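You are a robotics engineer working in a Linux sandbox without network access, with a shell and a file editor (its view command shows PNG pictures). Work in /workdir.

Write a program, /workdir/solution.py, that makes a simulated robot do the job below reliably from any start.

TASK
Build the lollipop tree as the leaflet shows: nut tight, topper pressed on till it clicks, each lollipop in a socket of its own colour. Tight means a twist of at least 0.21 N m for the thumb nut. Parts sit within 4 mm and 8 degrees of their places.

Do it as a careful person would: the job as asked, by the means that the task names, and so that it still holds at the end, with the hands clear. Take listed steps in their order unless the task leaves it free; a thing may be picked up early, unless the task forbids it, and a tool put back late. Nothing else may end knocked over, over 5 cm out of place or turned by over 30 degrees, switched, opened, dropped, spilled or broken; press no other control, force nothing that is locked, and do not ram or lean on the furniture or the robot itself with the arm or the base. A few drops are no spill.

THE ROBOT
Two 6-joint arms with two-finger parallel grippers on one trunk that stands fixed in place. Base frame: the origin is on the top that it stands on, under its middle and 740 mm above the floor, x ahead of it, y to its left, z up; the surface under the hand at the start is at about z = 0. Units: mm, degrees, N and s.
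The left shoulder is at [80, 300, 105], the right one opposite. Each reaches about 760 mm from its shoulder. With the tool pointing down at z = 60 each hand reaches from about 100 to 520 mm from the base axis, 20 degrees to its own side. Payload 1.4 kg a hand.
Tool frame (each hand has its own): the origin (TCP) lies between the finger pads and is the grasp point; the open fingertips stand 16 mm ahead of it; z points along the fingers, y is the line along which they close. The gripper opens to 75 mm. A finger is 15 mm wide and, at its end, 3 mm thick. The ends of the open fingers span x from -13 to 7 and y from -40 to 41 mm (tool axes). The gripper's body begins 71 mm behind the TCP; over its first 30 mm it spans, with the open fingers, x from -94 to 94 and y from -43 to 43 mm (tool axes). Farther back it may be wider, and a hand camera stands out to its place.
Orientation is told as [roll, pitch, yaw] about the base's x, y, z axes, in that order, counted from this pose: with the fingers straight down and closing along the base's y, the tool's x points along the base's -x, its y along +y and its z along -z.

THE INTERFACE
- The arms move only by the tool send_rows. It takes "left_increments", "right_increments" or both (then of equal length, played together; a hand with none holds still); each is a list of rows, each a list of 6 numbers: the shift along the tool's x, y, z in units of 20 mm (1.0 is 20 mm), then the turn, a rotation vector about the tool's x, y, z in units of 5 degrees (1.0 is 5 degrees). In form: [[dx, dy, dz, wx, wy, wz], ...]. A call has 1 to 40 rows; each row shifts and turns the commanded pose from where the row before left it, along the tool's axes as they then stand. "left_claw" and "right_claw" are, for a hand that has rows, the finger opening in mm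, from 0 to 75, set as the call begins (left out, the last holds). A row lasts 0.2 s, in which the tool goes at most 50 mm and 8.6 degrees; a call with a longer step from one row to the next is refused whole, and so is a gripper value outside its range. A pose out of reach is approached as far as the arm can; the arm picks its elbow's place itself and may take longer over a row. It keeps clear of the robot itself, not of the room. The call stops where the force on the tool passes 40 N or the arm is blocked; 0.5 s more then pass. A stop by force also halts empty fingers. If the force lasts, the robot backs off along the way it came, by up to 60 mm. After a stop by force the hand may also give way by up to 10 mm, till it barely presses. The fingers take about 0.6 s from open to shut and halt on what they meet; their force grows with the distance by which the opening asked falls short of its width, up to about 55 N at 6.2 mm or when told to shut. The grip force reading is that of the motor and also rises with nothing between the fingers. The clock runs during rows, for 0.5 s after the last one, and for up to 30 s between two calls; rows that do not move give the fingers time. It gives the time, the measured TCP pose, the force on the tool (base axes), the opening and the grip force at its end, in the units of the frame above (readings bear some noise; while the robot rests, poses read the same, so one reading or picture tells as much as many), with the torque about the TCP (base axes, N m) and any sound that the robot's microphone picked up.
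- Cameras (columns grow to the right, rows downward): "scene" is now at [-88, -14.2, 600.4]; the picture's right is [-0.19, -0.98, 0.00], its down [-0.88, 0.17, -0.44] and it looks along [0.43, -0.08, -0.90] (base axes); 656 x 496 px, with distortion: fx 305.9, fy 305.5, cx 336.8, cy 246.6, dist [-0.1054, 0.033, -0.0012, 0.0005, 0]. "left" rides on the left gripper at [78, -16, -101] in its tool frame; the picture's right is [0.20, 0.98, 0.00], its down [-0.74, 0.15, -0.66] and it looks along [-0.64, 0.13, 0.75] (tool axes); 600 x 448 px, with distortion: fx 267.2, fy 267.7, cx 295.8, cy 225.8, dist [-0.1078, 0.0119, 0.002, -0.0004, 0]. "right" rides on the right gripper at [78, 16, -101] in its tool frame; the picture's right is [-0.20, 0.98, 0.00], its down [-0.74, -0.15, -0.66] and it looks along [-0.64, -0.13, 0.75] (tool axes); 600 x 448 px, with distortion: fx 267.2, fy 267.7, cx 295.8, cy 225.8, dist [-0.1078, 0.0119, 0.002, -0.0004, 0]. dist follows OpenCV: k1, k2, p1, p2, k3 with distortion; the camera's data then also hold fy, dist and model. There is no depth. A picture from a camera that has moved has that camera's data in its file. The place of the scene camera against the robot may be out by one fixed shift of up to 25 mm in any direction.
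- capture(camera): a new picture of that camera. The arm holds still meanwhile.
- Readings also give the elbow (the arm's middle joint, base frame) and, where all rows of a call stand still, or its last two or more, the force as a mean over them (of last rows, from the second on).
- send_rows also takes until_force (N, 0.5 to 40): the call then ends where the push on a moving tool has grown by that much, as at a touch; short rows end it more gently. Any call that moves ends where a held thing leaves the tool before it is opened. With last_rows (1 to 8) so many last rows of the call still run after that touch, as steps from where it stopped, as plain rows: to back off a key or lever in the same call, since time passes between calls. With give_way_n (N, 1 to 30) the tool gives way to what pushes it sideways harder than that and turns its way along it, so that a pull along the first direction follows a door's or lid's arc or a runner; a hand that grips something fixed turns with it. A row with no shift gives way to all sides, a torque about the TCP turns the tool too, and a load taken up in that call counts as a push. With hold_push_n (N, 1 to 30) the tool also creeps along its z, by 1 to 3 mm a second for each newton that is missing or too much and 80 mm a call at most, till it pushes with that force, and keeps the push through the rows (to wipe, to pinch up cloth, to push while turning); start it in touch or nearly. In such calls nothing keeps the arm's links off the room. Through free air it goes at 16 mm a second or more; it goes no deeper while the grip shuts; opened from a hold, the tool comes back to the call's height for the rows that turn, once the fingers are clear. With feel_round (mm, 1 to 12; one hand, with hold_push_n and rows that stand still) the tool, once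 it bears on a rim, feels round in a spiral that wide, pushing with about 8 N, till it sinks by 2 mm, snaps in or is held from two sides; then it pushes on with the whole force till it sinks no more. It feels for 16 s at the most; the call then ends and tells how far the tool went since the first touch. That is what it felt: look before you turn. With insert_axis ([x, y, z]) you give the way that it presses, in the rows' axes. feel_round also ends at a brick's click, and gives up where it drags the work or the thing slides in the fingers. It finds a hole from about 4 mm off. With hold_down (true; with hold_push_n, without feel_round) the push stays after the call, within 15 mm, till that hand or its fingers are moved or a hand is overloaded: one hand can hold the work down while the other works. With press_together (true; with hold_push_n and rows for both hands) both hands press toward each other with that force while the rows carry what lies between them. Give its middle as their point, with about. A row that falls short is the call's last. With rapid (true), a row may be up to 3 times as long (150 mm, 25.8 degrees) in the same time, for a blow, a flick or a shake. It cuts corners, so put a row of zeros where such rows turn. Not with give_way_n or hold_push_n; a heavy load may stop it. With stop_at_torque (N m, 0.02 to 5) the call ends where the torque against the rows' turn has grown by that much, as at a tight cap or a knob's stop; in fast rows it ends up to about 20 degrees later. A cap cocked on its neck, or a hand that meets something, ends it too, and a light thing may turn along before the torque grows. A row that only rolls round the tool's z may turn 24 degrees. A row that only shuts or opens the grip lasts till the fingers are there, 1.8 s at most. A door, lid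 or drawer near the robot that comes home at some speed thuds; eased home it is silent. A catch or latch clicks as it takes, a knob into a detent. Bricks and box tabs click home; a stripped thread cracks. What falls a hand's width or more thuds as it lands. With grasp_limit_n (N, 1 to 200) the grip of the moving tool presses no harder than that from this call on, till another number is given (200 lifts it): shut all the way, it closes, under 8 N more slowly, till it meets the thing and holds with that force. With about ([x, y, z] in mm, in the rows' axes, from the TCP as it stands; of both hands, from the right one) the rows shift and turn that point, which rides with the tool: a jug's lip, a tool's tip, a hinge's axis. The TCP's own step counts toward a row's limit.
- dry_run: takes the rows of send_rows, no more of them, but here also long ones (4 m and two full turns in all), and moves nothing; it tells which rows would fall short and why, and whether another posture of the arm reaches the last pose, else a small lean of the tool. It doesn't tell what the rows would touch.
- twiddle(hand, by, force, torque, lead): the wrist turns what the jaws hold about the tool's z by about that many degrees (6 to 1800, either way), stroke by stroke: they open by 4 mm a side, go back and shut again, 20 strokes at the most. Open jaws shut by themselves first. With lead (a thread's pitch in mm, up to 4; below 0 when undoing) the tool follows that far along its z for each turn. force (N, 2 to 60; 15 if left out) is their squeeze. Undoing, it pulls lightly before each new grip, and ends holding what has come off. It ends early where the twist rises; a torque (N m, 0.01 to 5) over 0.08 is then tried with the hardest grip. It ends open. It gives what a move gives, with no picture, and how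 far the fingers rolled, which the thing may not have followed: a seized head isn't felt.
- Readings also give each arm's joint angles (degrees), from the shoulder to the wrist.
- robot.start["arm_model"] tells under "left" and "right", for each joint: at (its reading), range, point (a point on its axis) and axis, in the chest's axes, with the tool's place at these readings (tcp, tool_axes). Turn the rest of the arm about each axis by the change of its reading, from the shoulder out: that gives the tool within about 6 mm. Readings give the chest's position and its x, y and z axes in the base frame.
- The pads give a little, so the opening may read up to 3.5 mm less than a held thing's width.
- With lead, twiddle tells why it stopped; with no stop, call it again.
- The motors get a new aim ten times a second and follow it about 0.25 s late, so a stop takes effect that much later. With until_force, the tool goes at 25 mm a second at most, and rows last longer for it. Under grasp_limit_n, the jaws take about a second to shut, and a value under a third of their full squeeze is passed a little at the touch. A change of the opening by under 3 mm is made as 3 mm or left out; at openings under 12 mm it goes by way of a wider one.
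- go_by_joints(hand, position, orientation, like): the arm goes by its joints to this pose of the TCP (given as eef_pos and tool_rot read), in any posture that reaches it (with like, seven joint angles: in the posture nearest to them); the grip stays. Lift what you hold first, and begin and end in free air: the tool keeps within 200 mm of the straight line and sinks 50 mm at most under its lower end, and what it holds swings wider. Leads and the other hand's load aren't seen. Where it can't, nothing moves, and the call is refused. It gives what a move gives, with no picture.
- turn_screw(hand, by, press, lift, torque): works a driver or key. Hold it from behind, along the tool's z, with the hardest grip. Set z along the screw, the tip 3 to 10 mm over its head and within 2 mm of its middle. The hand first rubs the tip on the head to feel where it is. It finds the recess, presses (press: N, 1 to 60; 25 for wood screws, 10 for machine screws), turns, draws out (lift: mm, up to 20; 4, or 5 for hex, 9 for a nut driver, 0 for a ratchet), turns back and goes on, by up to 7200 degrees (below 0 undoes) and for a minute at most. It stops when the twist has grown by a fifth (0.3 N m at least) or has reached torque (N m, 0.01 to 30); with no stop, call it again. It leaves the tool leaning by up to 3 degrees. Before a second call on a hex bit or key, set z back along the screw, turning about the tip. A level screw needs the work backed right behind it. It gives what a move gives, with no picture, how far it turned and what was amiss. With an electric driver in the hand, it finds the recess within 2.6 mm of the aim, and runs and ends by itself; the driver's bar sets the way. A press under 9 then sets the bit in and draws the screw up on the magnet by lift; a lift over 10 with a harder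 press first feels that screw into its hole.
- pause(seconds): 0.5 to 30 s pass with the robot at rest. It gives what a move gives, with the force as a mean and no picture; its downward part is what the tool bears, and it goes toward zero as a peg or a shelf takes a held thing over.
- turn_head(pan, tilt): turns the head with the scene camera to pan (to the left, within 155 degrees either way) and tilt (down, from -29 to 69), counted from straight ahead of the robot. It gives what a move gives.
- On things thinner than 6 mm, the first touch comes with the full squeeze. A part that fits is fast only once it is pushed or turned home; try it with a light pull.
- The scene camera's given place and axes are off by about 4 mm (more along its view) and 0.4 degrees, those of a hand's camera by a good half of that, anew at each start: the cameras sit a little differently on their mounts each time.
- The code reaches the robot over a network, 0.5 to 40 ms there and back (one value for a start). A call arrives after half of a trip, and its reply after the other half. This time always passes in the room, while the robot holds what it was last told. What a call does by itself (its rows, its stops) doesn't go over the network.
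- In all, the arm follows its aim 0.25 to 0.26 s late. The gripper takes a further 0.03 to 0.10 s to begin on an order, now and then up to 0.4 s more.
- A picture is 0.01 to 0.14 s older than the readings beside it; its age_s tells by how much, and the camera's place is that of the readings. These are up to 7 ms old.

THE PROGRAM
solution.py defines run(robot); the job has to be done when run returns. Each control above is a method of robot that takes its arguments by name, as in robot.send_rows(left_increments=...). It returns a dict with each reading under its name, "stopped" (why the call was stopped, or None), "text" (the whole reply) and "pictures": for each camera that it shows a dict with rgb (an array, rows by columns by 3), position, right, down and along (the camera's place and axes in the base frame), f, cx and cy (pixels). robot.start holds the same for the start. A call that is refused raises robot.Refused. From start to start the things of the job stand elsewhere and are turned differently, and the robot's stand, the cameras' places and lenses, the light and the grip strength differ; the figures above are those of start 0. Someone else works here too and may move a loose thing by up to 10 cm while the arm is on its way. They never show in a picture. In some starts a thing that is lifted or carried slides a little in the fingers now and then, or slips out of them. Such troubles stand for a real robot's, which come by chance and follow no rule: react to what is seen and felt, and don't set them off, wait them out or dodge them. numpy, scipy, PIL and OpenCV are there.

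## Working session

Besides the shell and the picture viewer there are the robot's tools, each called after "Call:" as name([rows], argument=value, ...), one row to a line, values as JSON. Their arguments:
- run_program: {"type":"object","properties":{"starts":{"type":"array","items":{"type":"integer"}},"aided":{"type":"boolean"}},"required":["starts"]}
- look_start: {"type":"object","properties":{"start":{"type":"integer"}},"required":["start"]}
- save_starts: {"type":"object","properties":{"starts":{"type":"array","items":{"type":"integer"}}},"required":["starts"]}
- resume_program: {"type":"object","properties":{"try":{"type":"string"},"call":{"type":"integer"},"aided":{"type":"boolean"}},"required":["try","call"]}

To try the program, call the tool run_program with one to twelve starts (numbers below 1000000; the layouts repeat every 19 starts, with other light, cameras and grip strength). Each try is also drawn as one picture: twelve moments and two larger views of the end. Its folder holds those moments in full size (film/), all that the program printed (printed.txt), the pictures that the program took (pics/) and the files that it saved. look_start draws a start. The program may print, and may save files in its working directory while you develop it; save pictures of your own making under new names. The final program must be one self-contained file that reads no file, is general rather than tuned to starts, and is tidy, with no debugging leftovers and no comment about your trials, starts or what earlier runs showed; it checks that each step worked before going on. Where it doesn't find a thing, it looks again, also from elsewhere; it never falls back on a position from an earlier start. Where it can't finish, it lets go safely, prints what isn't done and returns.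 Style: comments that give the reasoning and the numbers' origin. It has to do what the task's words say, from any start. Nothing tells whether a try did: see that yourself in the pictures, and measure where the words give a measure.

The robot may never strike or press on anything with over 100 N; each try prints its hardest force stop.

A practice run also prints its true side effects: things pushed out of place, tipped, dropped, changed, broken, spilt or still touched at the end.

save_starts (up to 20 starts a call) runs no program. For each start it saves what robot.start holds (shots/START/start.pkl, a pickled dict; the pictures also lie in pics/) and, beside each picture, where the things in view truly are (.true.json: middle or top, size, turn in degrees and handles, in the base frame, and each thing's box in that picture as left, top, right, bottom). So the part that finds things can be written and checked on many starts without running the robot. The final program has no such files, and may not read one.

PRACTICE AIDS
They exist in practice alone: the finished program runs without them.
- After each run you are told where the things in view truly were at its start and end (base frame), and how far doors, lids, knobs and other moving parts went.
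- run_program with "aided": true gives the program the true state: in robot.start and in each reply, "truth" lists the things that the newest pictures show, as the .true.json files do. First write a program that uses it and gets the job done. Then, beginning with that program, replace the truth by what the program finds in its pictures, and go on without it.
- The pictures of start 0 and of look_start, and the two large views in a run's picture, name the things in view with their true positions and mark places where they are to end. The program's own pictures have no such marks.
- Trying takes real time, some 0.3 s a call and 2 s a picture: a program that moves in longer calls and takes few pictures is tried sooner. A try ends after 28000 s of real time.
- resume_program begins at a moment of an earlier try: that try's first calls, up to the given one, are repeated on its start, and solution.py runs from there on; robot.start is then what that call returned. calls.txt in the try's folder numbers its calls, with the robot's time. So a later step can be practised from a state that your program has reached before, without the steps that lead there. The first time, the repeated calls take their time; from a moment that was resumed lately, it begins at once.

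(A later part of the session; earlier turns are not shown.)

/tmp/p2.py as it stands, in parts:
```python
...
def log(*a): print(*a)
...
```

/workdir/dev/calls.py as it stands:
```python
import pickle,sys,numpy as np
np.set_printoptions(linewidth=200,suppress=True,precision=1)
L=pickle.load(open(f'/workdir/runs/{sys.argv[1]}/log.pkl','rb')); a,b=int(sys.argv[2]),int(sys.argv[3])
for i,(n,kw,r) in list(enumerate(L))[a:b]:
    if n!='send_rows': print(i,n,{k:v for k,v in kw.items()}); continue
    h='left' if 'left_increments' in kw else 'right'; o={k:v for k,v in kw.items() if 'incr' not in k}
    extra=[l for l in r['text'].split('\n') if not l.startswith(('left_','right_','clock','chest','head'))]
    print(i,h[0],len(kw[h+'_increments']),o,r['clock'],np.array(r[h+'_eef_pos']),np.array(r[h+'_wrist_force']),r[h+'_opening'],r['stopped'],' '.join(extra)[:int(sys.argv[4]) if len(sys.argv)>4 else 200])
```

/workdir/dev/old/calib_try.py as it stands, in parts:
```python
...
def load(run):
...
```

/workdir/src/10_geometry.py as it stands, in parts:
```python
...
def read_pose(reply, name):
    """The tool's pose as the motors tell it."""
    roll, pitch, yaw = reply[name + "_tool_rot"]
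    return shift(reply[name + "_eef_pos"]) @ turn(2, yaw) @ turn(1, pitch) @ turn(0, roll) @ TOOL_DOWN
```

```bash
cd /workdir; python dev/calls.py runs/059_start19 86 100 260; ls runs/059_start19/pics | tail -8; cat src/85_building.py
```

```text
108_left.json
108_left.png
121_left.json
121_left.png
123_left.json
123_left.png
127_scene.json
127_scene.png


# ----------------------------------------------------------------------------------------------
# Looking at the tree
# ----------------------------------------------------------------------------------------------

class Watching(Handling):
    """The workplace, with the means to measure the tree and what is held over it."""

    @property
    def tiers(self):
        return [thing for thing in self.tree if "tier" in thing.kind]

    def move_tree(self, motion):
        for thing in self.tree:
            thing.pose = motion @ thing.pose

    def measure_post(self):
        """Finds the post's place and turn from straight above, where its chamfer shows grey on red."""
        thing = self.tree[0]
        views = self.look_at(thing.place + CHAMFER * Z, 2, (120, 160), (82, 90))
        if not views:
            raise Trouble("no arm can look down the post")
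        yaws, scores = np.arange(0, 180, 3.0), 0
        spots = [(a * x, b * y, CHAMFER + 1) for x, y in ((6.5, 0), (6.5, 3), (0, 7), (3, 7)) for a in (-1, 1) for b in (-1, 1)]
        for view in views:
            red = likeness(tint(view.colours(carry(shift(thing.place) @ turn(2, yaws), spots))), "red")
            scores = scores + red[:, 8:].sum(1) - red[:, :8].sum(1)
        rough = shift(thing.place) @ turn(2, yaws[ndimage.gaussian_filter1d(scores, 3, mode="wrap").argmax()])
        fits = [Fit(Thing("chamfer", thing.solids[3:], rough), [view], (2, 2, 0.1, 0.1, 0.1, 10), (2.5, 1.2, 0.8)) for view in views]
        steps = [step_of(inverse(rough) @ fit.pose) for fit in fits if fit.quality > 0.5]
        if not steps:
            raise Trouble("the post's turn can't be made out")
        self.move_tree(rough @ pose_of(np.median(steps, 0) * [1, 1, 0, 0, 0, 1]) @ inverse(thing.pose))
        log("post", thing.place, bearing(thing.pose[:3, 0]), np.array(steps)[:, 5])

    def measure_tree(self):
        """Finds anew how the tree stands: its base is loose, and the tiers have some play on the post."""
        guide = (self.tiers or self.tree)[0]
        views = self.look_at(guide.place + 45 * Z, 2, (180, 250), (40, 70))
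        fit = refit(guide, views, self.known([guide]))
        found = guide.at(fit.pose)
        if belief(guide, fit) < 0.4:
            self.park()
            views.append(self.head.look(bearing(guide.place)))
            found = find_large(guide, views, self.known(self.tree), norm((GRID - guide.place)[..., :2]) < 130)
        if not found:
            raise Trouble("the tree isn't in sight")
        log("tree", belief(guide, fit), step_of(inverse(guide.pose) @ found.pose))
        self.move_tree(laid_flat(found) @ inverse(laid_flat(guide)))
        for thing in self.tiers:
            fit = Fit(thing, views, (2, 2, 1, 0.5, 0.5, 3), (4, 2, 1.2), self.known([thing]))
            log("tier", belief(thing, fit), step_of(inverse(thing.pose) @ fit.pose))
            if belief(thing, fit) > 0.3:
                thing.pose = fit.pose
        if not self.tiers:
            self.measure_post()

    def watch(self, arm, goal):
        """Puts the free hand's camera where it sees the held stalk from the side; gives that arm, or None."""
        other, end = arm.partner, end_of(arm.held)
        seated = arm.as_thing(arm.joints(goal.seat @ inverse(arm.load.pose)))
        q, eyes = self.viewpoints(other, [arm.held.place, end - 40 * goal.out], (130, 280), (5, 70), [seated, arm.held])
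        blocking = Obstacles(self.things + self.tree + [arm.as_seen()])
        shown = sum(~blocking.hide(eyes, end + goal.out * up) * worth for up, worth in ((-6, 0.4), (12, 0.4), (32, 0.2)))
        # The holding hand's own camera can't tell how the stalk swings about the line of the grip.
        scores = shown * np.abs(unit(eyes - end) @ arm.pose[:3, 1]) * np.sqrt(150 / norm(eyes - end))
        for k in np.argsort(-scores)[:3]:
            try:
                if scores[k] > 0.15:
                    self.travel(other, q[k])
                    log("watch", len(q), scores[k], eyes[k] - end)
                    return other
            except Trouble:
                continue
        log("watch", len(q), "none")
        return None

    def views_of(self, goal, arms):
        """New views by these arms (None: the head), each shifted till the goal's mark is where it shows it.

        What is measured in them is then free of the cameras' own errors, which reach a millimetre or two.
        """
        views = [snap(arm) if arm else self.head.look(bearing(goal.parent.place)) for arm in arms]
        tier, mark, beliefs = goal.parent, Thing("mark", [goal.mark], goal.parent.pose), []
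        others = [thing for thing in self.tree if thing is not tier] + self.hands()
        for view in views:
            whole = Fit(tier, [view], (2, 2, 1, 0.3, 0.3, 1), (4, 2), others)
            close = Fit(mark.at(whole.pose), [view], (1, 1, 1, 0.1, 0.1, 0.1), (2, 1), others + [tier])
            off, ray = middle_of(mark.at(close.pose)) - middle_of(mark), unit(middle_of(mark) - view.eye)
            beliefs.append(max(belief(tier, whole), belief(mark, close) - 0.3))
            log(" view", belief(tier, whole), close.quality, off - ray * (off @ ray))
            if beliefs[-1] > 0.25:
                view.pose = shift(ray * (off @ ray) - off) @ view.pose
        if max(beliefs) < 0.25:
            raise Trouble("the tree isn't where it was")
        return views

    def sits(self, goal, views):
        """Whether the views show a part in its seat; None if they don't show the seat."""
        thing = goal.thing.at(goal.seat)
        if thing.kind in STALKED:  # its ball can't stay there unless the stalk is home
            thing = Thing("ball", thing.solids[:1], thing.pose)
        others = [other for other in self.tree if other.name != goal.thing.name or norm(other.place - thing.place) > 10]
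        fit = Fit(thing, views, (3, 3, 3, 1, 1, 3), (5, 2.5, 1.2), others + self.hands())
        log("sits", goal.thing.name, fit.count.sum(), belief(thing, fit), step_of(inverse(goal.seat) @ fit.pose))
        if fit.count.sum() < 20:
            return None
        return bool(belief(thing, fit) > 0.3 and -7 < goal.height_of(thing.at(fit.pose)) < 4)


# ----------------------------------------------------------------------------------------------
# Building the tree
# ----------------------------------------------------------------------------------------------

TIGHT = 0.36  # N m beyond the free nut's drag: well over the 0.21 asked, and half of what turns the base


class Builder(Watching):
    """The leaflet's steps."""

    def bring(self, arm, goal):
        """Holds the part over its place, turned about its axis as suits the hold; gives the slide."""
        turns = turn(2, np.arange(0, 360, 180 if "tier" in goal.thing.kind else 5))
        space = Space(arm, self.known(), width_of(goal.thing) + 10)
        scores, slides = (a[0] for a in goal.rate(space, arm.load.pose[None], turns))
        if scores.max() < 0:
            raise Trouble(f"the {goal.thing.name} sits badly in the fingers")
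        if goal.mark:  # the hand's camera should see the stalk and its place
            eyes = (goal.at(goal.start) @ turns @ inverse(arm.load.pose) @ arm.last_view.mount)[:, :3, 3]
            end = end_of(arm.load.at(goal.at(goal.start)))
            scores = scores + sum(2.5 * ~Obstacles(self.tree).hide(eyes, end + up * goal.out) for up in (0, 25))
        # Good turns to either side leave room to twist; chance makes a second try differ from the first.
        best = (scores + 0.1 * ndimage.gaussian_filter1d(np.maximum(scores, 0), 4, mode="wrap")
                + RNG.uniform(0, 0.5, len(turns))).argmax()
        goal.pose = goal.pose @ turns[best]
        log("bring", goal.thing.name, arm.name, scores[best], slides[best], angle(arm.load.axis, Z))
        self.reach(arm, goal.at(goal.start + 8) @ inverse(arm.load.pose))
        return slides[best]

    def line_up(self, arm, goal):
        """Puts the held part's end just over its place; tells whether the hold, as now known, allows that."""
        space = Space(arm, self.known(), width_of(goal.thing) + 6)
        if goal.rate(space, arm.load.pose[None], TURNS[:1])[0].max() < 0:
            return False
        arm.settle(goal.at(goal.start) @ inverse(arm.load.pose), end_of(arm.load), 0.4)
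        arm.way_back = goal.at(goal.start + 8) @ inverse(arm.load.pose), width_of(goal.thing) + 10
        return True

    def lower(self, arm, goal, height, twist):
        """Lowers the held part to this height over its seat, and tells whether it got there.

        Where it catches, the arm's softness leaves it bearing with a few newtons. It is then twisted
        and circled: turning takes away the friction that keeps it from centring.
        """
        phase = np.linspace(0, 360, 17)
        for radius in (0, 1.5, 3, 4.5):
            aside = shift(radius * heading(phase) * np.minimum(1, np.minimum(phase, 360 - phase) / 60)[:, None])
            poses = goal.at(height) @ aside @ turn(2, twist * np.sin(np.radians(phase))) @ inverse(arm.load.pose)
            if arm.follow(poses) if radius else arm.line(poses[0], 5):
                return False
            log("lower", height, radius, step_of(inverse(goal.at(height)) @ arm.held.pose), arm.force)
            if goal.height_of(arm.held) < height + 3.5:
                return True
        return False

    def leave(self, arm, goal):
        """Lets the part go in its seat and lifts the hand off it."""
        arm.load = None
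        self.tree.append(goal.thing.at(goal.seat))
        arm.back_out()

    def slip_on(self, goal):
        """Puts a sleeve, a tier or the nut onto the post."""
        arm = self.fetch(goal)
        twist = 6 if "tier" in goal.thing.kind else 20  # a tier has only the play of its hole on the post
        for _ in range(3):
            slide = self.bring(arm, goal)
            views = [snap(arm), self.head.look(bearing(goal.parent.place))]
            self.measure_load(arm, views[:1])
            guide = (self.tiers or self.tree)[0]
            fit = refit(guide, views, self.known([guide]) + self.hands(), (4, 2))
            log("guide", fit.count.sum(), belief(guide, fit), (fit.pose - guide.pose)[:3, 3])
            if fit.count.sum() > 30 and (belief(guide, fit) < 0.2 or norm((fit.pose - guide.pose)[:2, 3]) > 5):
                raise Trouble("the tree isn't where it was")
            # It goes 9 mm past each edge that it can catch on: the stud's tip, then the post's chamfer.
            heights = sorted({max(slide, z - goal.seat[2, 3]) for z in (STUD_TOP - 9, CHAMFER - 9, 0)}, reverse=True)
            if self.line_up(arm, goal) and all(self.lower(arm, goal, height, twist) for height in heights):
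                self.leave(arm, goal)
                return [snap(arm)]
            arm.back_out()
        raise Trouble(f"the {goal.thing.name} doesn't go onto the post")

    def plant(self, goal):
        """Puts a lollipop into its socket, or the topper onto the stud."""
        arm = self.fetch(goal)
        self.measure_load(arm, [snap(arm)])
        for _ in range(3):
            self.bring(arm, goal)
            watchers = arm, self.watch(arm, goal)

            def miss():
                """How far the stalk is off its place's middle, at the height of its end or of the mouth."""
                if self.measure_load(arm, self.views_of(goal, watchers)) < 0.3:
                    return np.inf
                off = norm(carry(inverse(goal.seat), [end_of(arm.held)])[0, :2])
                log(" off", carry(inverse(goal.seat), [end_of(arm.held)])[0, :2], goal.height_of(arm.held))
                dump(self, "over", arm, goal, watchers)
                return off

            ready = miss() < 30 and self.line_up(arm, goal)
            for _ in range(2):
                if not ready or miss() < 0.8:
                    break
                ready = self.line_up(arm, goal)
            stages = [(goal.start - 12, 0), (-1, 0)] if goal.thing.kind == "lollipop" else [(0, 15)]
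            # A stick beside its socket would be 8 mm off.
            if ready and all(self.lower(arm, goal, *stage) for stage in stages) and miss() < 4 and goal.height_of(arm.held) < 7:
                self.leave(arm, goal)
                return self.views_of(goal, watchers)
            arm.back_out()
        raise Trouble(f"the {goal.thing.name} doesn't go into its place")

    def screw_plan(self, goal):
        """The arm, the nut's pose in its hand, and the first and last turn of the longest clear stroke."""
        plans, held = [], np.array([hold(goal.thing, 180 - tilt) for tilt in TILTS])
        ways = goal.at([0, 8, goal.start]) @ (TURNS @ inverse(held)[:, None])[:, :, None]
        for arm in self.arms:
            gaps = Space(arm, self.known([self.tree[-1]]), width_of(goal.thing) + 10).way_gap(ways)
            q = arm.joints(ways[:, :, 0])
            for k, first in product(range(len(held)), range(len(TURNS))):
                n = 0
                while n < 17 and gaps[k, first - n] > 4 and np.abs(q[k, first - n] - q[k, first]).max() <= 15 * n:
                    n += 1
                plans.append((n, arm, held[k], 10.0 * first, 10.0 * (first - n + 1)))
        n, *plan = max(plans, key=lambda plan: plan[0])
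        log("screw", n, plan[0].name, angle(plan[1][:3, 2], Z))
        if n < 4:
            raise Trouble("no hand has room to turn the nut")
        return plan

    def tighten(self, arm, grip, first, last, drag):
        """One stroke in small steps, with the twist read at rest after each; tells whether the nut is tight.

        The twist grows by 0.025 N m a degree once the nut bears. Where it stays high without growing,
        the base or the fingers are slipping, and more turning would gain nothing.
        """
        a, twist, high = first, 0, 0
        while a > last and twist < TIGHT and high < 5:
            a = max(last, a - (12 if twist < 0.1 and a < first else 4))
            arm.follow([grip(a)] * 3)
            twist = arm.torque[2] - drag
            high = high + 1 if twist > 0.26 else 0
            log("  twist", a, twist, arm.opening)
        return twist >= TIGHT or high == 5

    def screw(self, goal):
        """Runs the nut down its thread, stroke by stroke, and tightens it."""
        thing = self.tree[-1]
        arm, held, first, last = self.screw_plan(goal)
        opening, drags = width_of(thing) + 10, [0.05]

        def grip(a):
            return goal.at(goal.height_of(thing)) @ turn(2, a) @ inverse(held)

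        arm.claw(opening)
        self.reach(arm, goal.at(goal.start) @ turn(2, first) @ inverse(held))
        arm.line(grip(first))
        for _ in range(int(3 * 360 * (THREAD_TOP - goal.seat[2, 3]) / PITCH / (first - last))):  # thrice what it takes
            arm.settle(grip(first), held[:3, 3], 0.8)
            fit = Fit(thing, [snap(arm)], (1, 1, 2, 0.2, 0.2, 1), (3, 2, 1))
            if fit.quality > 0.4:
                thing.pose = goal.at(goal.height_of(thing.at(fit.pose)))
            arm.claw(0)
            log("stroke", fit.quality, goal.height_of(thing), arm.opening, np.median(drags))
            if abs(arm.opening - width_of(thing)) > 4:
                raise Trouble("the fingers missed the nut")
            tight = False
            if goal.height_of(thing) > 2.5:
                arm.follow([grip(a) for a in np.linspace(first, last, int((first - last) / 7) + 2)] + [grip(last)] * 2)
                drags.append(arm.torque[2])
            else:
                tight = self.tighten(arm, grip, first, last, np.median(drags))
            arm.line(arm.pose)
            arm.claw(opening)
            here = first - (first + 20 - bearing((inverse(goal.seat) @ arm.pose @ held)[:3, 0])) % 360 + 20
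            arm.follow([grip(a) for a in np.linspace(here, first, int(abs(first - here) / 7) + 2)])
            if tight:
                arm.back_out()
                thing.pose = goal.seat
                return
            thing.pose = goal.at(max(0, goal.height_of(thing) - PITCH * (first - last) / 360))
        raise Trouble("the nut doesn't come tight")

    def press_plan(self, thing):
        """The arm and the grasp on the topper's ball in which pressing it down bends the wrist least."""
        held = np.array([hold(thing, slant) for slant in range(-30, 51, 5)])
        grasps, plans = (thing.pose @ TURNS @ inverse(held)[:, None]).reshape(-1, 4, 4), []
        for arm in self.arms:
            space = Space(arm, self.known([thing]), width_of(thing) + self.play)
            gaps, q = space.way_gap(shift([-8 * Z, 0 * Z, 40 * Z]) @ grasps[:, None]), arm.joints(grasps)
            lead = arm.lead(q, -30 * Z, thing.place)
            costs = np.where((gaps > 4) & (spare(q + lead) > 0), norm(lead * LEVERS), np.inf)
            plans.append((costs.min(), arm, grasps[costs.argmin()]))
        cost, arm, grasp = min(plans, key=lambda plan: plan[0])
        if np.isinf(cost):
            raise Trouble("no hand can press on the topper")
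        return arm, grasp

    def press_topper(self):
        """Takes the topper from above and presses it down, harder by steps, till it clicks."""
        thing = self.tree[-1]
        arm, grasp = self.press_plan(thing)
        middle = carry(inverse(grasp), [thing.place])[0]
        arm.claw(width_of(thing) + self.play)
        self.reach(arm, shift(40 * Z) @ grasp)
        arm.line(grasp)
        arm.settle(grasp, middle)
        arm.claw(0)
        if abs(arm.opening - width_of(thing)) > 4:
            raise Trouble("the fingers missed the topper")
        rest, height, fast = arm.aim, arm.pose[2, 3], False
        for force in range(9, 37, 3):  # push fits take up to 30 N, and the robot stops at 40
            stopped = arm.press(rest, -force * Z, middle)
            log("press", force, stopped, arm.force, arm.pose[2, 3] - height, arm.reply.get("heard"))
            if stopped:
                raise Trouble("the arm gave up pressing the topper")
            if fast:  # this step more has seated it fully
                break
            fast = "heard" in arm.reply["text"]
        if not fast:  # it may have clicked before; if so, a light pull won't lift it
            arm.press(rest, 3 * Z, middle)
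            fast = arm.pose[2, 3] < height + 2
        arm.press(rest, 0 * Z, middle)
        arm.back_out()
        if not fast:
            raise Trouble("the topper didn't click")

    def socket_goals(self, tier):
        """The goals of a tier's lollipops, in an order in which none is walled in by the others."""
        goals, order = [], []
        for socket in tier.solids[2:]:
            thing = lollipop(socket.colour)
            pose = socket.pose @ shift(Z * (SOCKET_LENGTH / 2 - SOCKET_DEPTH + length_of(thing))) @ FLIP
            goals.append(Goal(thing, tier, pose, SOCKET_DEPTH + 4, mark=socket))
        while goals:  # the one that is easiest to reach with all the others in place comes last
            ease = [np.maximum(self.fitting_scores(goal, [g.thing.at(g.seat) for g in goals if g is not goal]), 0).sum()
                    for goal in goals]
            order.insert(0, goals.pop(np.argmax(ease)))
        return orderTraceback (most recent call last):
  File "/workdir/dev/calls.py", line 3, in <module>
    L=pickle.load(open(f'/workdir/runs/{sys.argv[1]}/log.pkl','rb')); a,b=int(sys.argv[2]),int(sys.argv[3])
                  ~~~~^^^^^^^^^^^^^^^^^^^^^^^^^^^^^^^^^^^^^^^^^^^^^
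FileNotFoundError: [Errno 2] No such file or directory: '/workdir/runs/runs/059_start19/log.pkl'
```

```bash
cd /workdir; cat src/90_job.py; cat dev/lib.py; cat src/50_parts.py
```

```text
# ----------------------------------------------------------------------------------------------
# The job
# ----------------------------------------------------------------------------------------------

class Job(Builder):
    """The steps in the leaflet's order, each checked, and tried again where it failed."""

    TRIES = 5

    def __init__(self, robot):
        super().__init__(robot)
        self.undone = ["the sleeves and tiers", "the nut", "the topper", "the lower lollipops", "the upper lollipops"]

    def free_hands(self):
        """Backs both hands out and lays down what they hold."""
        for arm in self.arms:
            arm.back_out()
        for arm in self.arms:
            if arm.load:
                self.lay_down(arm, *self.free_spots(arm.held, None))

    def recover(self):
        """Gets back to empty hands, and to knowing where the tree and the loose parts are."""
        near = min((arm.pose[:3, 3] for arm in self.arms), key=lambda place: place[2]) * [1, 1, 0]
        self.free_hands()
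        self.measure_tree()
        if self.missing():
            self.search(near)

    def attempt(self, step, *arguments):
        failed = False
        for _ in range(self.TRIES):
            try:
                if failed:
                    self.recover()
                return step(*arguments)
            except (Trouble, ValueError) as trouble:  # the second is a fit that had nothing to go by
                print(f"Trying again: {trouble}.")
                log("TROUBLE", trouble, [(f.name, f.lineno) for f in _tb.extract_tb(trouble.__traceback__)][1:])
                failed, reason = True, str(trouble)
        raise Trouble(reason)

    def confirm(self, goal, views):
        """Whether a part sits in its seat; where these views don't show that, it looks from elsewhere."""
        return views and self.sits(goal, views) or self.sits(goal, self.look_at(goal.seat[:3, 3], 2, (170, 240), (20, 60)))

    def fit(self, goal):
        """Gets a part into its seat, and sees that it is there."""
        views = (self.plant if goal.thing.kind in STALKED else self.slip_on)(goal)
        # The short sleeve is red on red and can't be seen; the height of the tier on it tells.
        if goal.thing.kind != "short sleeve" and self.confirm(goal, views) is False:
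            self.tree.pop()
            raise Trouble(f"the {goal.thing.name} isn't in its seat")
        ck(self, goal.thing.kind.replace(" ", ""))

    def make_room(self):
        """Lays aside what would be out of reach later."""
        for _ in range(8):
            if not self.shift_aside(self.walled_in(), None):
                break

    def stack(self):
        """The sleeves and the tiers."""
        self.attempt(self.make_room)
        self.attempt(self.measure_post)
        z = HEIGHTS["base"]
        for thing in sleeve("short sleeve"), tier("large tier"), sleeve("long sleeve"), tier("small tier"):
            self.attempt(self.fit, Goal(thing, self.tree[0], shift(z * Z), STUD_TOP + 5 - z, (0, 12, 25, 40)))
            z += HEIGHTS[thing.kind]

    def fasten(self):
        """The nut."""
        self.attempt(self.fit, Goal(nut(), self.tree[0], shift(THREAD_TOP * Z), STUD_TOP + 4 - THREAD_TOP, (0, 12)))
        self.attempt(self.screw, Goal(nut(), self.tree[0], shift(STACK_TOP * Z), STUD_TOP + 8 - STACK_TOP))
        self.attempt(self.measure_tree)
        ck(self, "tight")

    def crown(self):
        """The topper. Its place is given on the upper tier, which the cameras can see, and lined up by the nut."""
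        upper, thing = self.tiers[1], topper()
        hub = HEIGHTS[upper.kind]
        pose = shift(Z * (hub + STUD_TOP - STACK_TOP - TOPPER_DEPTH + length_of(thing))) @ FLIP
        mark = rod(Z * hub, Z * (hub + HEIGHTS["nut"]), width_of(nut()) / 2, "brass")
        goal = Goal(thing, upper, pose, TOPPER_DEPTH + 4, mark=mark)

        def set_and_press():
            if self.tree[-1].kind == "topper" and self.confirm(goal, []) is False:  # a failed press took it off
                self.tree.pop()
            if self.tree[-1].kind != "topper":
                self.fit(goal)
            self.press_topper()

        self.attempt(set_and_press)
        self.attempt(self.measure_tree)
        ck(self, "pressed")

    def empty_sockets(self, goals):
        """Those of the goals whose seats are empty when the tree is looked at from round about."""
        self.measure_tree()
        views = self.look_at(self.tiers[1].place, 3, (200, 260), (30, 65))
        empty = [goal for goal in goals if self.sits(goal, views) is False and self.confirm(goal, []) is False]
        self.tree = [thing for thing in self.tree if all(norm(thing.place - goal.seat[:3, 3]) > 10 for goal in empty)]
        return empty

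    def fill(self, tier):
        """A tier's lollipops; gives the goals that are left. One that fails doesn't hold up the others."""
        goals = left = self.socket_goals(tier)
        for _ in range(2):
            for goal in left:
                try:
                    self.attempt(self.fit, goal)
                except Trouble as trouble:
                    print(f"Leaving it for now: {trouble}.")
                    self.attempt(self.recover)
            left = self.attempt(self.empty_sockets, goals)
            if not left:
                break
        return left

    def build(self):
        for arm in self.arms:  # straight up and back from where they wait, which is clear of everything
            arm.sweep([arm.q - [0, 25, 0, 0, 0, 0], np.r_[arm.q[0], PARKED[1:]]])
        for tries_left in (2, 1, 0):
            try:
                self.survey()
                break
            except Trouble:
                if not tries_left:
                    raise
        if self.missing():
            self.search()
        ck(self, "survey")
        for step in self.stack, self.fasten, self.crown:
            step()
            self.undone.pop(0)
        for thing in self.tiers:
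            left = self.fill(thing)
            self.undone.pop(0)
            self.undone += [f"a {goal.thing.name} in the {thing.name}" for goal in left]

    def finish(self):
        """Lets go of everything and takes the hands clear, as far as that can be done."""
        for step in self.free_hands, self.park:
            try:
                step()
            except Trouble as trouble:
                print(f"While clearing the hands: {trouble}.")
        print("Not done: " + "; ".join(self.undone) if self.undone else "The tree is built.")


def main(robot):
    job = Job(robot)
    try:
        job.build()
    except Trouble as trouble:
        print(f"Giving up: {trouble}.")
    finally:
        job.finish()
import glob,pickle,time,sys,os
for _f in sorted(glob.glob('/workdir/src/*.py')): exec(compile(open(_f).read(),_f,'exec'))
np.set_printoptions(linewidth=200,suppress=True,precision=2)
def readlog(run):
    run=run if '/' in run else '/workdir/runs/'+run
    L=pickle.load(open(run+'/log.pkl','rb')); files=sorted(glob.glob(run+'/pics/*.png'),key=lambda f:int(os.path.basename(f).split('_')[0]))
    for c in L[0][2]['pictures']: L[0][2]['pictures'][c]['file']=f'{run}/pics/000_{c}.png'
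    files=[f for f in files if not os.path.basename(f).startswith('000')]
    for n,kw,r in L[1:]:
        for c in (r.get('pictures') or {}):
            f=files.pop(0); assert f.endswith(c+'.png'),(f,c); r['pictures'][c]['file']=f
    return L
def pic(p): return dict(p,rgb=cv2.imread(p['file'])[...,::-1].copy())
class _R: pass
def survey(run,cal=True):
    L=readlog(run); R=_R(); R.start=L[0][2]; arms=[Arm(R,n) for n in('left','right')]; V=[];S=[];head=Head(R);truth={}
    for n,kw,r in L[1:]:
        if n=='capture':
            c=kw['camera']
            if c=='scene': S.append(View(pic(r['pictures'][c]),head))
            else: V.append(View(pic(r['pictures'][c]),arms[c=='right']))
        else:
            for a in arms: a.note(r)
        for t in r.get('truth') or []: truth[(t['name'],)+tuple(t['centre'])]=t
    return arms,head,V,S,list(truth.values())
def centre(t): return t.place+t.axis*{'lollipop':32.4,'short sleeve':11,'long sleeve':22.5,'large tier':15,'small tier':15}.get(t.kind,0)
def versus(things,T):
    E=[]
    for t in things:
        c=[np.array(u['centre'])-centre(t) for u in T if u['name']==t.name]
        if c and min(norm(np.array(c)))<25: E.append(np.r_[centre(t),-min(c,key=norm)])
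    return np.array(E)
def rigid(E):
    A=np.c_[np.r_[np.c_[np.ones(len(E)),np.zeros(len(E)),-E[:,1],E[:,0]],np.c_[np.zeros(len(E)),np.ones(len(E)),E[:,0],E[:,1]]]]; b=np.r_[E[:,3],E[:,4]]; w=np.ones(len(b))
    for _ in range(5): s=np.linalg.lstsq(A*w[:,None],b*w,rcond=None)[0]; w=1/np.sqrt(1+(A@s-b)**2)
    return s*[1,1,57.3,1000],np.median(abs(A@s-b))
def make(kind,colour,pose,h):
    t={'lollipop':lambda:lollipop(colour),'topper':topper,'nut':nut,'base':base,'leaflet':leaflet,'rack':lambda:rack(192 if h>85 else 144)}.get(kind,lambda:(tier if 'tier' in kind else sleeve)(kind))()
    return t.at(pose)
def save(rows,f='/tmp/a.png'):
    rows=[np.hstack([np.pad(i,((0,max(j.shape[0] for j in r)-i.shape[0]),(0,0),(0,0))) for i in r]) for r in rows if len(r)]; w=max(r.shape[1] for r in rows)
    cv2.imwrite(f,np.vstack([np.pad(r,((0,0),(0,w-r.shape[1]),(0,0))) for r in rows])[...,::-1])
def tile(L,n,f='/tmp/a.png'): save([L[i:i+n] for i in range(0,len(L),n)],f)
def ortho(V,z,x0,x1,y0,y1,s,fn=None):
    xs=np.arange(x1,x0,-1/s); ys=np.arange(y1,y0,-1/s)
    P=np.stack(np.broadcast_arrays(xs[:,None],ys[None,:],float(z)),-1); L=[]
    for v in V:
        uv=v.pixels(P); im=sample(fn(v) if fn else v.rgb,uv).astype(np.float32); im[sample(v.free,uv,False)==0]=np.nan; L.append(im)
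    import warnings; warnings.simplefilter('ignore')
    return np.nan_to_num(np.nanmedian(L,0))
def label(im,t,p=(4,14)): im=np.ascontiguousarray(im); cv2.putText(im,str(t),p,0,.45,(0,255,255)); return im
def show(t,v,size=300,half=None,reach=1.5,others=(),text='',at=None):
    a,b=t.bounds(); c=(a+b)/2 if at is None else at; half=half or norm(b-a)/2; u=v.pixels(c); s=size/2/(half*v.scale(c)*1.1)
    im=cv2.warpAffine(v.rgb,np.array([[s,0,size/2-s*u[0]],[0,s,size/2-s*u[1]]]),(size,size),flags=cv2.INTER_CUBIC)
    if reach:
        e=Edges(t,v,reach,others)
        for p,q,w in zip(v.pixels(carry(t.pose,e.points)),e.pixels,e.strength):
            cv2.circle(im,tuple(((p-u)*s+size/2).round().astype(int).tolist()),1,(0,255,255) if w>.3 else (0,0,255),-1)
            if w>.3: cv2.circle(im,tuple(((q-u)*s+size/2).round().astype(int).tolist()),0,(255,255,255),-1); cv2.line(im,tuple(((p-u)*s+size/2).round().astype(int).tolist()),tuple(((q-u)*s+size/2).round().astype(int).tolist()),(0,255,0))
    return label(im,text)
def state(k):
    arms,head,V,S,T=survey(f'006_start{k}'); C=Calibration.__new__(Calibration); C.arms,C.head,C.views=arms,head,V+S
    C.x,th=pickle.load(open(f'/tmp/st{k}.pkl','rb')); C.apply()
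    return arms,V,S,T,[make(*t) for t in th],C
exec(open('/workdir/dev/hook.py').read().split('def _resume')[0])
np.set_printoptions(linewidth=200,suppress=True,precision=2)
def ckl(f): return ck_load(sorted(glob.glob('/workdir/runs/'+f))[-1])
def plane(v,o,a,b,ra,rb,s,grid=10):
    A=np.arange(ra[0],ra[1],1/s); B=np.arange(rb[1],rb[0],-1/s); im=sample(v.rgb,v.pixels(o+A[None,:,None]*a+B[:,None,None]*b)).copy()
    for g in range(int(np.ceil(rb[0]/grid))*grid,int(rb[1]),grid):
        r=int((rb[1]-g)*s); im[min(r,len(im)-1),::6]=(0,255,255); cv2.putText(im,str(g),(0,r),0,.35,(0,255,0))
    for g in range(int(np.ceil(ra[0]/grid))*grid,int(ra[1]),grid): im[::6,int((g-ra[0])*s)]=(0,255,255)
    return im
def replay(run,w,a=1,b=None,L=None):
    """views (by call) of a run under w's calibration; leaves the arms as at call b"""
    L=L or readlog(run); V={}
    for i,(n,kw,r) in list(enumerate(L))[:b]:
        if n=='capture':
            c=kw['camera']
            if i>=a: V[i]=View(pic(r['pictures'][c]),w.head if c=='scene' else w.arms[c=='right'],w.arms if c=='scene' else [w.arms[c=='right']])
        elif n=='send_rows': w.arms['right_increments' in kw].note(r)
    return V
SURVEYS={0:'023_start0',**{k:f'030_start{k}' for k in range(1,11)},**{k:f'031_start{k}' for k in (3,6,7,9,11,12,13,14,15,16,17,18)}}
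def surveyed(k):
    run=SURVEYS[k]; f=sorted(glob.glob(f'/workdir/runs/{run}/ck_*_survey.pkl'))[0]; w=ck_load(f)
    return w,list(replay(run,w,1,int(f.split('ck_')[1].split('_')[0])+1).values())
def draw(im,t,x1,y1,s,col=(0,255,255)):
    for so in t.solids:
        P=carry(t.pose,so.corners if so.corners is not None else ring(so.skin,0)+so.pose[:3,3]); P=np.c_[(y1-P[:,1])*s,(x1-P[:,0])*s]
        cv2.polylines(im,[cv2.convexHull(P.round().astype(np.int32))],True,col,1)


# ----------------------------------------------------------------------------------------------
# The kit. Sizes (mm) were measured in calibrated pictures of the parts.
# ----------------------------------------------------------------------------------------------

STALKED, RINGS = ("lollipop", "topper"), ("short sleeve", "long sleeve", "nut")
HEIGHTS = {"base": 22, "short sleeve": 22, "large tier": 15.5, "long sleeve": 45.5, "small tier": 15.5, "nut": 13.5}
CHAMFER, SHOULDER, STUD_TOP = 112, 119.5, 150.5  # heights on the post
STACK_TOP = sum(HEIGHTS.values()) - HEIGHTS["nut"]
THREAD_TOP, PITCH = 128, 1.25  # over its thread the stud is plain, and the nut slides
TOPPER_DEPTH = 8.5  # how far it goes onto the stud
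SOCKET_LENGTH, SOCKET_DEPTH = 25, 21
RACK_TOP, RACK_CELL = 25, 48  # a rack has a hole in the middle of each square of this size


def lollipop(colour):
    """Head, twist of the wrapper, stick. Its origin is the head's middle; z runs down the stick."""
    solids = [ball((0, 0, 0), 12.6, colour), rod(12 * Z, 22.3 * Z, 2.5, colour, 5.3), rod(22.3 * Z, 77.2 * Z, 1.9, "white")]
    return Thing("lollipop", solids, colour=colour, name=colour + " lollipop")


def topper():
    """Ball, stem and foot, with axes like a lollipop's."""
    solids = [ball((0, 0, 0), 19.5, "pink"), rod(19 * Z, 36 * Z, 4.8, "white"), rod(36 * Z, 41 * Z, 4.8, "white", 8),
              rod(41 * Z, 52.3 * Z, 8, "white", 12.6)]
    return Thing("topper", solids, colour="pink")


def sleeve(kind):
    return Thing(kind, [rod(0 * Z, HEIGHTS[kind] * Z, 14, "red")], colour="red")


def nut():
    return Thing("nut", [rod(0 * Z, HEIGHTS["nut"] * Z, 15.9, "brass")], colour="brass")


def tier(kind):
    """Hub, disc and sockets, which lean out by 16 degrees. The hole's long side lies along x."""
    radius, colours = (82, ("red", "yellow") * 4) if kind == "large tier" else (52, ("green", "purple", "orange") * 2)
    solids = [rod(3.5 * Z, HEIGHTS[kind] * Z, 13.5), rod(0 * Z, 3.5 * Z, radius, "white")]
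    for k, colour in enumerate(colours):
        place = turn(2, 360 * k / len(colours)) @ shift((radius - 12, 0, 3.5)) @ turn(1, 16)
        solids.append(rod(*carry(place, [0 * Z, SOCKET_LENGTH * Z]), 5.9, colour))
    return Thing(kind, solids, colour="white")


def base():
    """Disc, its rise, the post (which mirrors the disc, so has no outline), its chamfer and the stud."""
    chamfer = block(shift(Z * (CHAMFER + SHOULDER) / 2), (16, 10, SHOULDER - CHAMFER), "steel")
    chamfer.corners[chamfer.corners[:, 2] > CHAMFER + 1, 0] *= 9 / 16
    solids = [rod(0 * Z, 11 * Z, 74.6, "red"), rod(11 * Z, HEIGHTS["base"] * Z, 70, None, 14),
              block(shift(Z * CHAMFER / 2), (16, 10, CHAMFER)), chamfer, rod(SHOULDER * Z, STUD_TOP * Z, 3.9)]
    return Thing("base", solids, colour="red")


def rack(length):
    return Thing("rack", [block(shift(RACK_TOP / 2 * Z), (length, 90, RACK_TOP), "pine")], colour="pine", name=f"{length} mm rack")


def leaflet():
    """The sheet, from its lower edge, and the wedge behind it."""
    solids = [block(turn(1, 22.4) @ shift((2, 0, 146)), (4, 420, 292), "white"), block(shift((90, 0, 60)), (80, 420, 120))]
    return Thing("leaflet", solids, colour="white")


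def length_of(thing):
    """From the ball's middle to the other end."""
    return thing.solids[-1].pose[2, 3] + thing.solids[-1].half[2]


def middle_of(thing):
    """The middle of the solid by which it is taken."""
    return (thing.pose @ thing.solids[0].pose)[:3, 3]


def end_of(thing):
    """The middle of the end that goes into or onto its place."""
    return thing.place + thing.axis * (length_of(thing) if thing.kind in STALKED else 0)


def width_of(thing, part=0):
    return 2 * thing.solids[part].extent[0]
```

```bash
cd /workdir; python dev/calls.py 059_start19 86 100 260; python dev/calls.py 059_start114 86 100 260;  python dev/calls.py 059_start38 86 100 260; tail -4 runs/059_start38/log.txt | cut -c1-200
```

```text
86 l 5 {} 180.9 [319.5 312.9  41.2] [-4.8 -1.4 15.7] 1.5 None left joints allow a turn about the tool's z of: [140.0, -110.0] stops so far: 1, the hardest at 40 N
87 l 3 {} 182.0 [319.5 312.8  41.1] [-4.2 -0.6 15.5] 1.5 None left joints allow a turn about the tool's z of: [140.0, -110.0] stops so far: 1, the hardest at 40 N
88 l 19 {} 186.3 [326.2 322.7  80.4] [-0.2  0.5 -1.1] 1.5 None left joints allow a turn about the tool's z of: [150.0, -100.0] stops so far: 1, the hardest at 40 N
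89 capture {'camera': 'left'}
90 l 4 {} 187.7 [326.8 321.7  97.8] [ 0.9  0.4 -0.9] 1.5 None left joints allow a turn about the tool's z of: [150.0, -100.0] stops so far: 1, the hardest at 40 N
91 l 40 {} 196.3 [240.1  29.7  71.2] [0.5 0.1 1.1] 1.8 None left joints allow a turn about the tool's z of: [70.0, -170.0] stops so far: 1, the hardest at 40 N
92 l 4 {} 197.6 [221.9  27.5  74.6] [-0.6 -0.2 -0.7] 1.8 None left joints allow a turn about the tool's z of: [70.0, -170.0] stops so far: 1, the hardest at 40 N
93 l 7 {} 199.6 [221.7  26.4  30.3] [-0.2  0.5  0.5] 1.8 None left joints allow a turn about the tool's z of: [70.0, -150.0] stops so far: 1, the hardest at 40 N
94 l 4 {} 200.9 [221.6  25.8  21.3] [-0.4  1.3  0.5] 1.8 None left joints allow a turn about the tool's z of: [70.0, -150.0] stops so far: 1, the hardest at 40 N
95 l 2 {} 201.8 [221.6  25.8  21.3] [ 0.1 -0.7  0.5] 1.8 None left joints allow a turn about the tool's z of: [70.0, -150.0] stops so far: 1, the hardest at 40 N
96 l 2 {'left_claw': 13.8} 202.9 [221.6  25.8  21.3] [0.2 0.6 0.1] 13.6 None left joints allow a turn about the tool's z of: [70.0, -150.0] stops so far: 1, the hardest at 40 N
97 l 7 {} 204.8 [222.1  27.1  81.8] [ 0.8 -0.4 -1.5] 13.6 None left joints allow a turn about the tool's z of: [70.0, -170.0] stops so far: 1, the hardest at 40 N
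98 l 18 {} 208.9 [318.6 301.7 404.6] [ 0.1 -0.8 -1.5] 13.6 None left joints allow a turn about the tool's z of: [120.0, -120.0] heard: thud stops so far: 1, the hardest at 40 N
99 l 11 {} 212.1 [287.4 245.9 233.9] [0.3 0.7 0.9] 13.6 None left joints allow a turn about the tool's z of: [100.0, -150.0] stops so far: 1, the hardest at 40 N
86 l 19 {} 188.7 [325.6 321.7  78.5] [-0.3 -0.9 -1.4] 1.6 None left joints allow a turn about the tool's z of: [140.0, -100.0] stops so far: 2, the hardest at 40 N
87 capture {'camera': 'left'}
88 l 4 {} 190.1 [325.5 320.6  96.3] [ 0.6 -0.2  0.4] 1.6 None left joints allow a turn about the tool's z of: [140.0, -100.0] stops so far: 2, the hardest at 40 N
89 l 40 {} 198.8 [413.6 -45.3 193.7] [-2.7  2.  -0.3] 1.6 None left joints allow a turn about the tool's z of: [70.0, -160.0] stops so far: 2, the hardest at 40 N
90 l 23 {} 204.0 [ 187.8 -273.3   66.3] [0.8 1.1 0. ] 1.6 None left joints allow a turn about the tool's z of: [30.0, -210.0] stops so far: 2, the hardest at 40 N
91 l 5 {} 205.5 [ 191.2 -282.6   37.3] [ 0.1 -0.8  0.4] 1.6 None left joints allow a turn about the tool's z of: [30.0, -200.0] stops so far: 2, the hardest at 40 N
92 l 3 {} 206.6 [ 194.5 -281.2   33.4] [-0.5  0.4  0.8] 1.6 None left joints allow a turn about the tool's z of: [30.0, -200.0] stops so far: 2, the hardest at 40 N
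93 l 2 {} 207.6 [ 195.2 -280.7   29. ] [-0.1  1.5  0. ] 1.6 None left joints allow a turn about the tool's z of: [30.0, -200.0] stops so far: 2, the hardest at 40 N
94 l 2 {} 208.5 [ 195.9 -280.9   29.8] [-0.5  0.8  0. ] 1.6 None left joints allow a turn about the tool's z of: [30.0, -200.0] stops so far: 2, the hardest at 40 N
95 l 2 {} 209.4 [ 196.  -280.5   29.9] [ 0.  -1.5 -0.4] 1.6 None left joints allow a turn about the tool's z of: [30.0, -200.0] stops so far: 2, the hardest at 40 N
96 l 2 {} 210.4 [ 195.2 -280.8   29.9] [ 1.1 -1.3 -0.2] 1.6 None left joints allow a turn about the tool's z of: [30.0, -200.0] stops so far: 2, the hardest at 40 N
97 l 2 {'left_claw': 13.8} 211.5 [ 194.9 -280.7   29.7] [-0.1 -0.1 -1.5] 13.8 None left joints allow a turn about the tool's z of: [30.0, -200.0] stops so far: 2, the hardest at 40 N
98 l 7 {} 213.5 [ 195.  -279.    87.9] [ 0.   0.5 -1.1] 13.8 None left joints allow a turn about the tool's z of: [30.0, -200.0] stops so far: 2, the hardest at 40 N
99 l 26 {} 219.2 [316.6 299.8 407.7] [-0.2 -0.7  0.9] 13.8 None left joints allow a turn about the tool's z of: [120.0, -120.0] heard: thud stops so far: 2, the hardest at 40 N
86 l 19 {} 175.2 [325.7 326.6  82.9] [0.5 0.7 0. ] 1.8 None left joints allow a turn about the tool's z of: [140.0, -100.0] stops so far: 2, the hardest at 40 N
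87 capture {'camera': 'left'}
88 l 4 {} 176.6 [326.4 325.8  99.8] [-0.4  0.  -2.6] 1.8 None left joints allow a turn about the tool's z of: [140.0, -100.0] stops so far: 2, the hardest at 40 N
89 l 24 {} 182.0 [135.5  36.5  79.1] [ 0.3 -1.2  1. ] 1.8 None left joints allow a turn about the tool's z of: [140.0, -110.0] stops so far: 2, the hardest at 40 N
90 l 7 {} 183.9 [136.9  31.4  38.6] [0.  0.1 0.8] 1.8 None left joints allow a turn about the tool's z of: [90.0, -110.0] stops so far: 2, the hardest at 40 N
91 l 4 {} 185.3 [137.   32.8  27.4] [ 0.5 -0.1  1.6] 1.8 None left joints allow a turn about the tool's z of: [80.0, -100.0] stops so far: 2, the hardest at 40 N
92 l 2 {} 186.2 [137.   32.9  27.4] [-0.1  0.1  0.9] 1.8 None left joints allow a turn about the tool's z of: [80.0, -100.0] stops so far: 2, the hardest at 40 N
93 l 2 {'left_claw': 13.8} 187.1 [136.5  32.4  25.9] [-0.1 -0.1  0. ] 13.9 None left joints allow a turn about the tool's z of: [70.0, -100.0] stops so far: 2, the hardest at 40 N
94 l 7 {} 189.0 [138.7  31.8  86.7] [ 0.6 -1.5 -1.8] 13.9 None left joints allow a turn about the tool's z of: [140.0, -110.0] stops so far: 2, the hardest at 40 N
95 l 17 {} 192.9 [319.3 300.5 403.3] [ 0.5 -0.3 -0.9] 13.9 None left joints allow a turn about the tool's z of: [120.0, -120.0] stops so far: 2, the hardest at 40 N
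96 l 11 {} 196.1 [251.1 355.9 218.9] [-0.1 -0.2  0.7] 13.9 None left joints allow a turn about the tool's z of: [130.0, -130.0] stops so far: 2, the hardest at 40 N
97 capture {'camera': 'left'}
98 l 12 {} 199.1 [400.1 265.4 119.7] [-0.2  0.1 -0.4] 13.9 None left joints allow a turn about the tool's z of: [190.0, -50.0] stops so far: 2, the hardest at 40 N
99 capture {'camera': 'left'}
85 bear None [-12.  -13.5  -1.3] 63.14 [-6.8  0.4 17. ] 1.8
87 rack 0.76 [  9.8 -10.9  -0.6] 17.19 1.8 (array([323., 329.,  84.]), 108.0, 83)
94 laid [124.8  70.6  13.1] 15
102 end [('144 mm rack', array([336.1, 273.9,  -0.3]), 17), ('yellow lollipop', array([514.4, 237.8,  13.2]), -73), ('yellow lollipop', array([ 275.8, -511.6,   13.1]), -15), ('yellow lollipop', array
```

View /workdir/runs/059_start19/film.png

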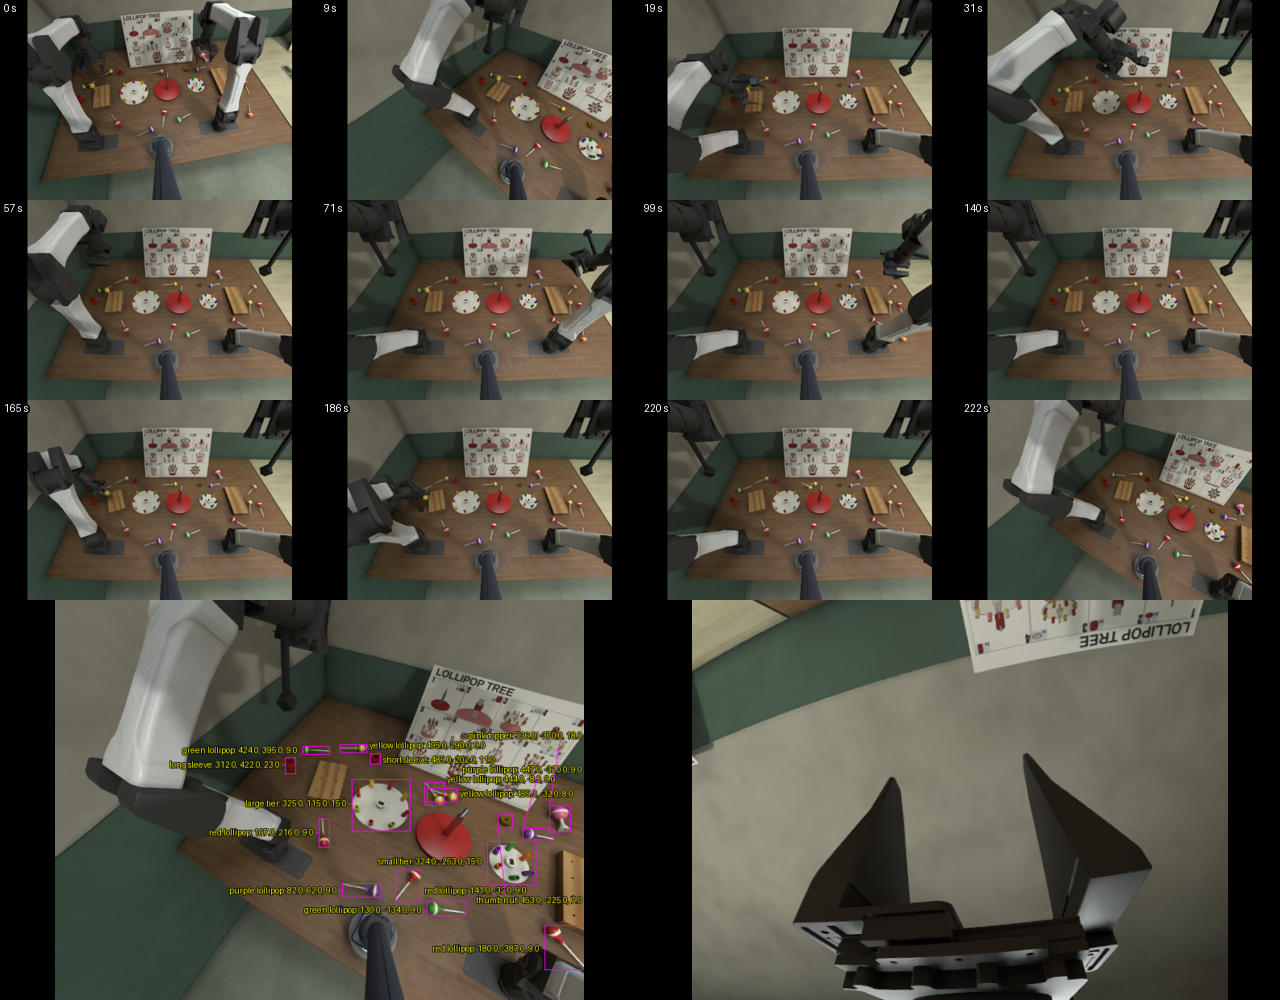

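```bash
cd /workdir; cat /tmp/p2.py; python - <<'E'
exec(open('/workdir/dev/lib.py').read())
for s,c in ((19,96),(114,97),(38,93),(95,94)):
    L=pickle.load(open(f'runs/059_start{s}/log.pkl','rb')); T=read_pose(L[c][2],'left'); print(s,L[c][1].get('left_claw'),'z of tool axes',T[2,:3])
E
grep -n "def laid_flat" -A14 src/*.py
```

```text
exec(open('/workdir/dev/lib.py').read())
def log(*a): print(*a)
w=ck_load('/workdir/runs/023_start0/ck_60_survey.pkl'); w.play=12; w.failed=[]
for a in w.arms: a.width=0
thing=[t for t in w.things if wedged_in(t,w.things)][0]; rk=wedged_in(thing,w.things)
for n in range(2):
  arm,k=w.prying_plan(thing,rk); way=prying_ways(thing,rk)[k]
  print(k,round(bearing(way[0,:3,0])%360),round(angle(way[0,:3,2],-Z)),inverse(way[0])[:3]@np.r_[thing.place,1], way[-1,:3,2], spare(arm.joints(way)))
  load=thing.at(inverse(way[0])@thing.pose); held=load.at(way[-1]@load.pose); print(held.place,end_of(held))
  w2=copy=None
  spots,worth=w.free_spots(thing,None)
  for drop in (0.5,6,15):
    poses,scores=w.laying_plan(arm,thing,3.8,inverse(load.pose)[None],shift(drop*Z)@spots); print(drop,len(spots),(scores>0).sum(),poses[0,(scores[0]+worth).argmax()][:3,2:].T)
  w.things=[t for t in w.things if t.kind in('rack','leaflet') or t is thing]
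for k in (13,15):
  w,_=surveyed(k)
  for t in w.things:
    if t.kind=='lollipop' and t.axis[2]<-.5:
      o=min((o for o in w.things if o.kind=='rack'),key=lambda o:norm(o.place-t.place)); entry = t.place + t.axis * (RACK_TOP - t.place[2]) / t.axis[2]
      print(k,wedged_in(t,w.things),carry(inverse(o.pose),[entry]),t.axis)
19 13.8 z of tool axes [-0.28  0.88 -0.38]
114 13.8 z of tool axes [-0.27  0.9  -0.34]
38 13.8 z of tool axes [-0.78 -0.04 -0.62]
95 13.8 z of tool axes [-0.26  0.91 -0.33]
src/65_finding.py:112:def laid_flat(thing):
src/65_finding.py-113-    """The pose in which a thing would rest on the table, with its place and heading as they are."""
src/65_finding.py-114-    if thing.kind in RINGS and abs(thing.axis[2]) < 0.7:
src/65_finding.py-115-        return shift([*thing.place[:2], width_of(thing) / 2]) @ turn(2, bearing(thing.axis)) @ turn(1, 90)
src/65_finding.py-116-    if thing.kind not in STALKED:
src/65_finding.py-117-        return shift(thing.place * [1, 1, 0]) @ turn(2, bearing(thing.pose[:3, 0]))
src/65_finding.py-118-    # It lies on the band round its ball, which stands 0.5 mm proud, and on its other end.
src/65_finding.py-119-    last, height = thing.solids[-1], thing.solids[0].skin + 0.5
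src/65_finding.py-120-    dip = np.degrees(np.arcsin((height - last.radius - last.flare) / length_of(thing)))
src/65_finding.py-121-    return shift([*thing.place[:2], height]) @ turn(2, bearing(thing.axis)) @ turn(1, 90 + dip)
src/65_finding.py-122-
src/65_finding.py-123-
src/65_finding.py-124-def rests(thing):
src/65_finding.py-125-    flat = laid_flat(thing)
src/65_finding.py-126-    return abs(flat[2, 3] - thing.place[2]) < 4 and angle(flat[:3, 2], thing.axis) < 5
```

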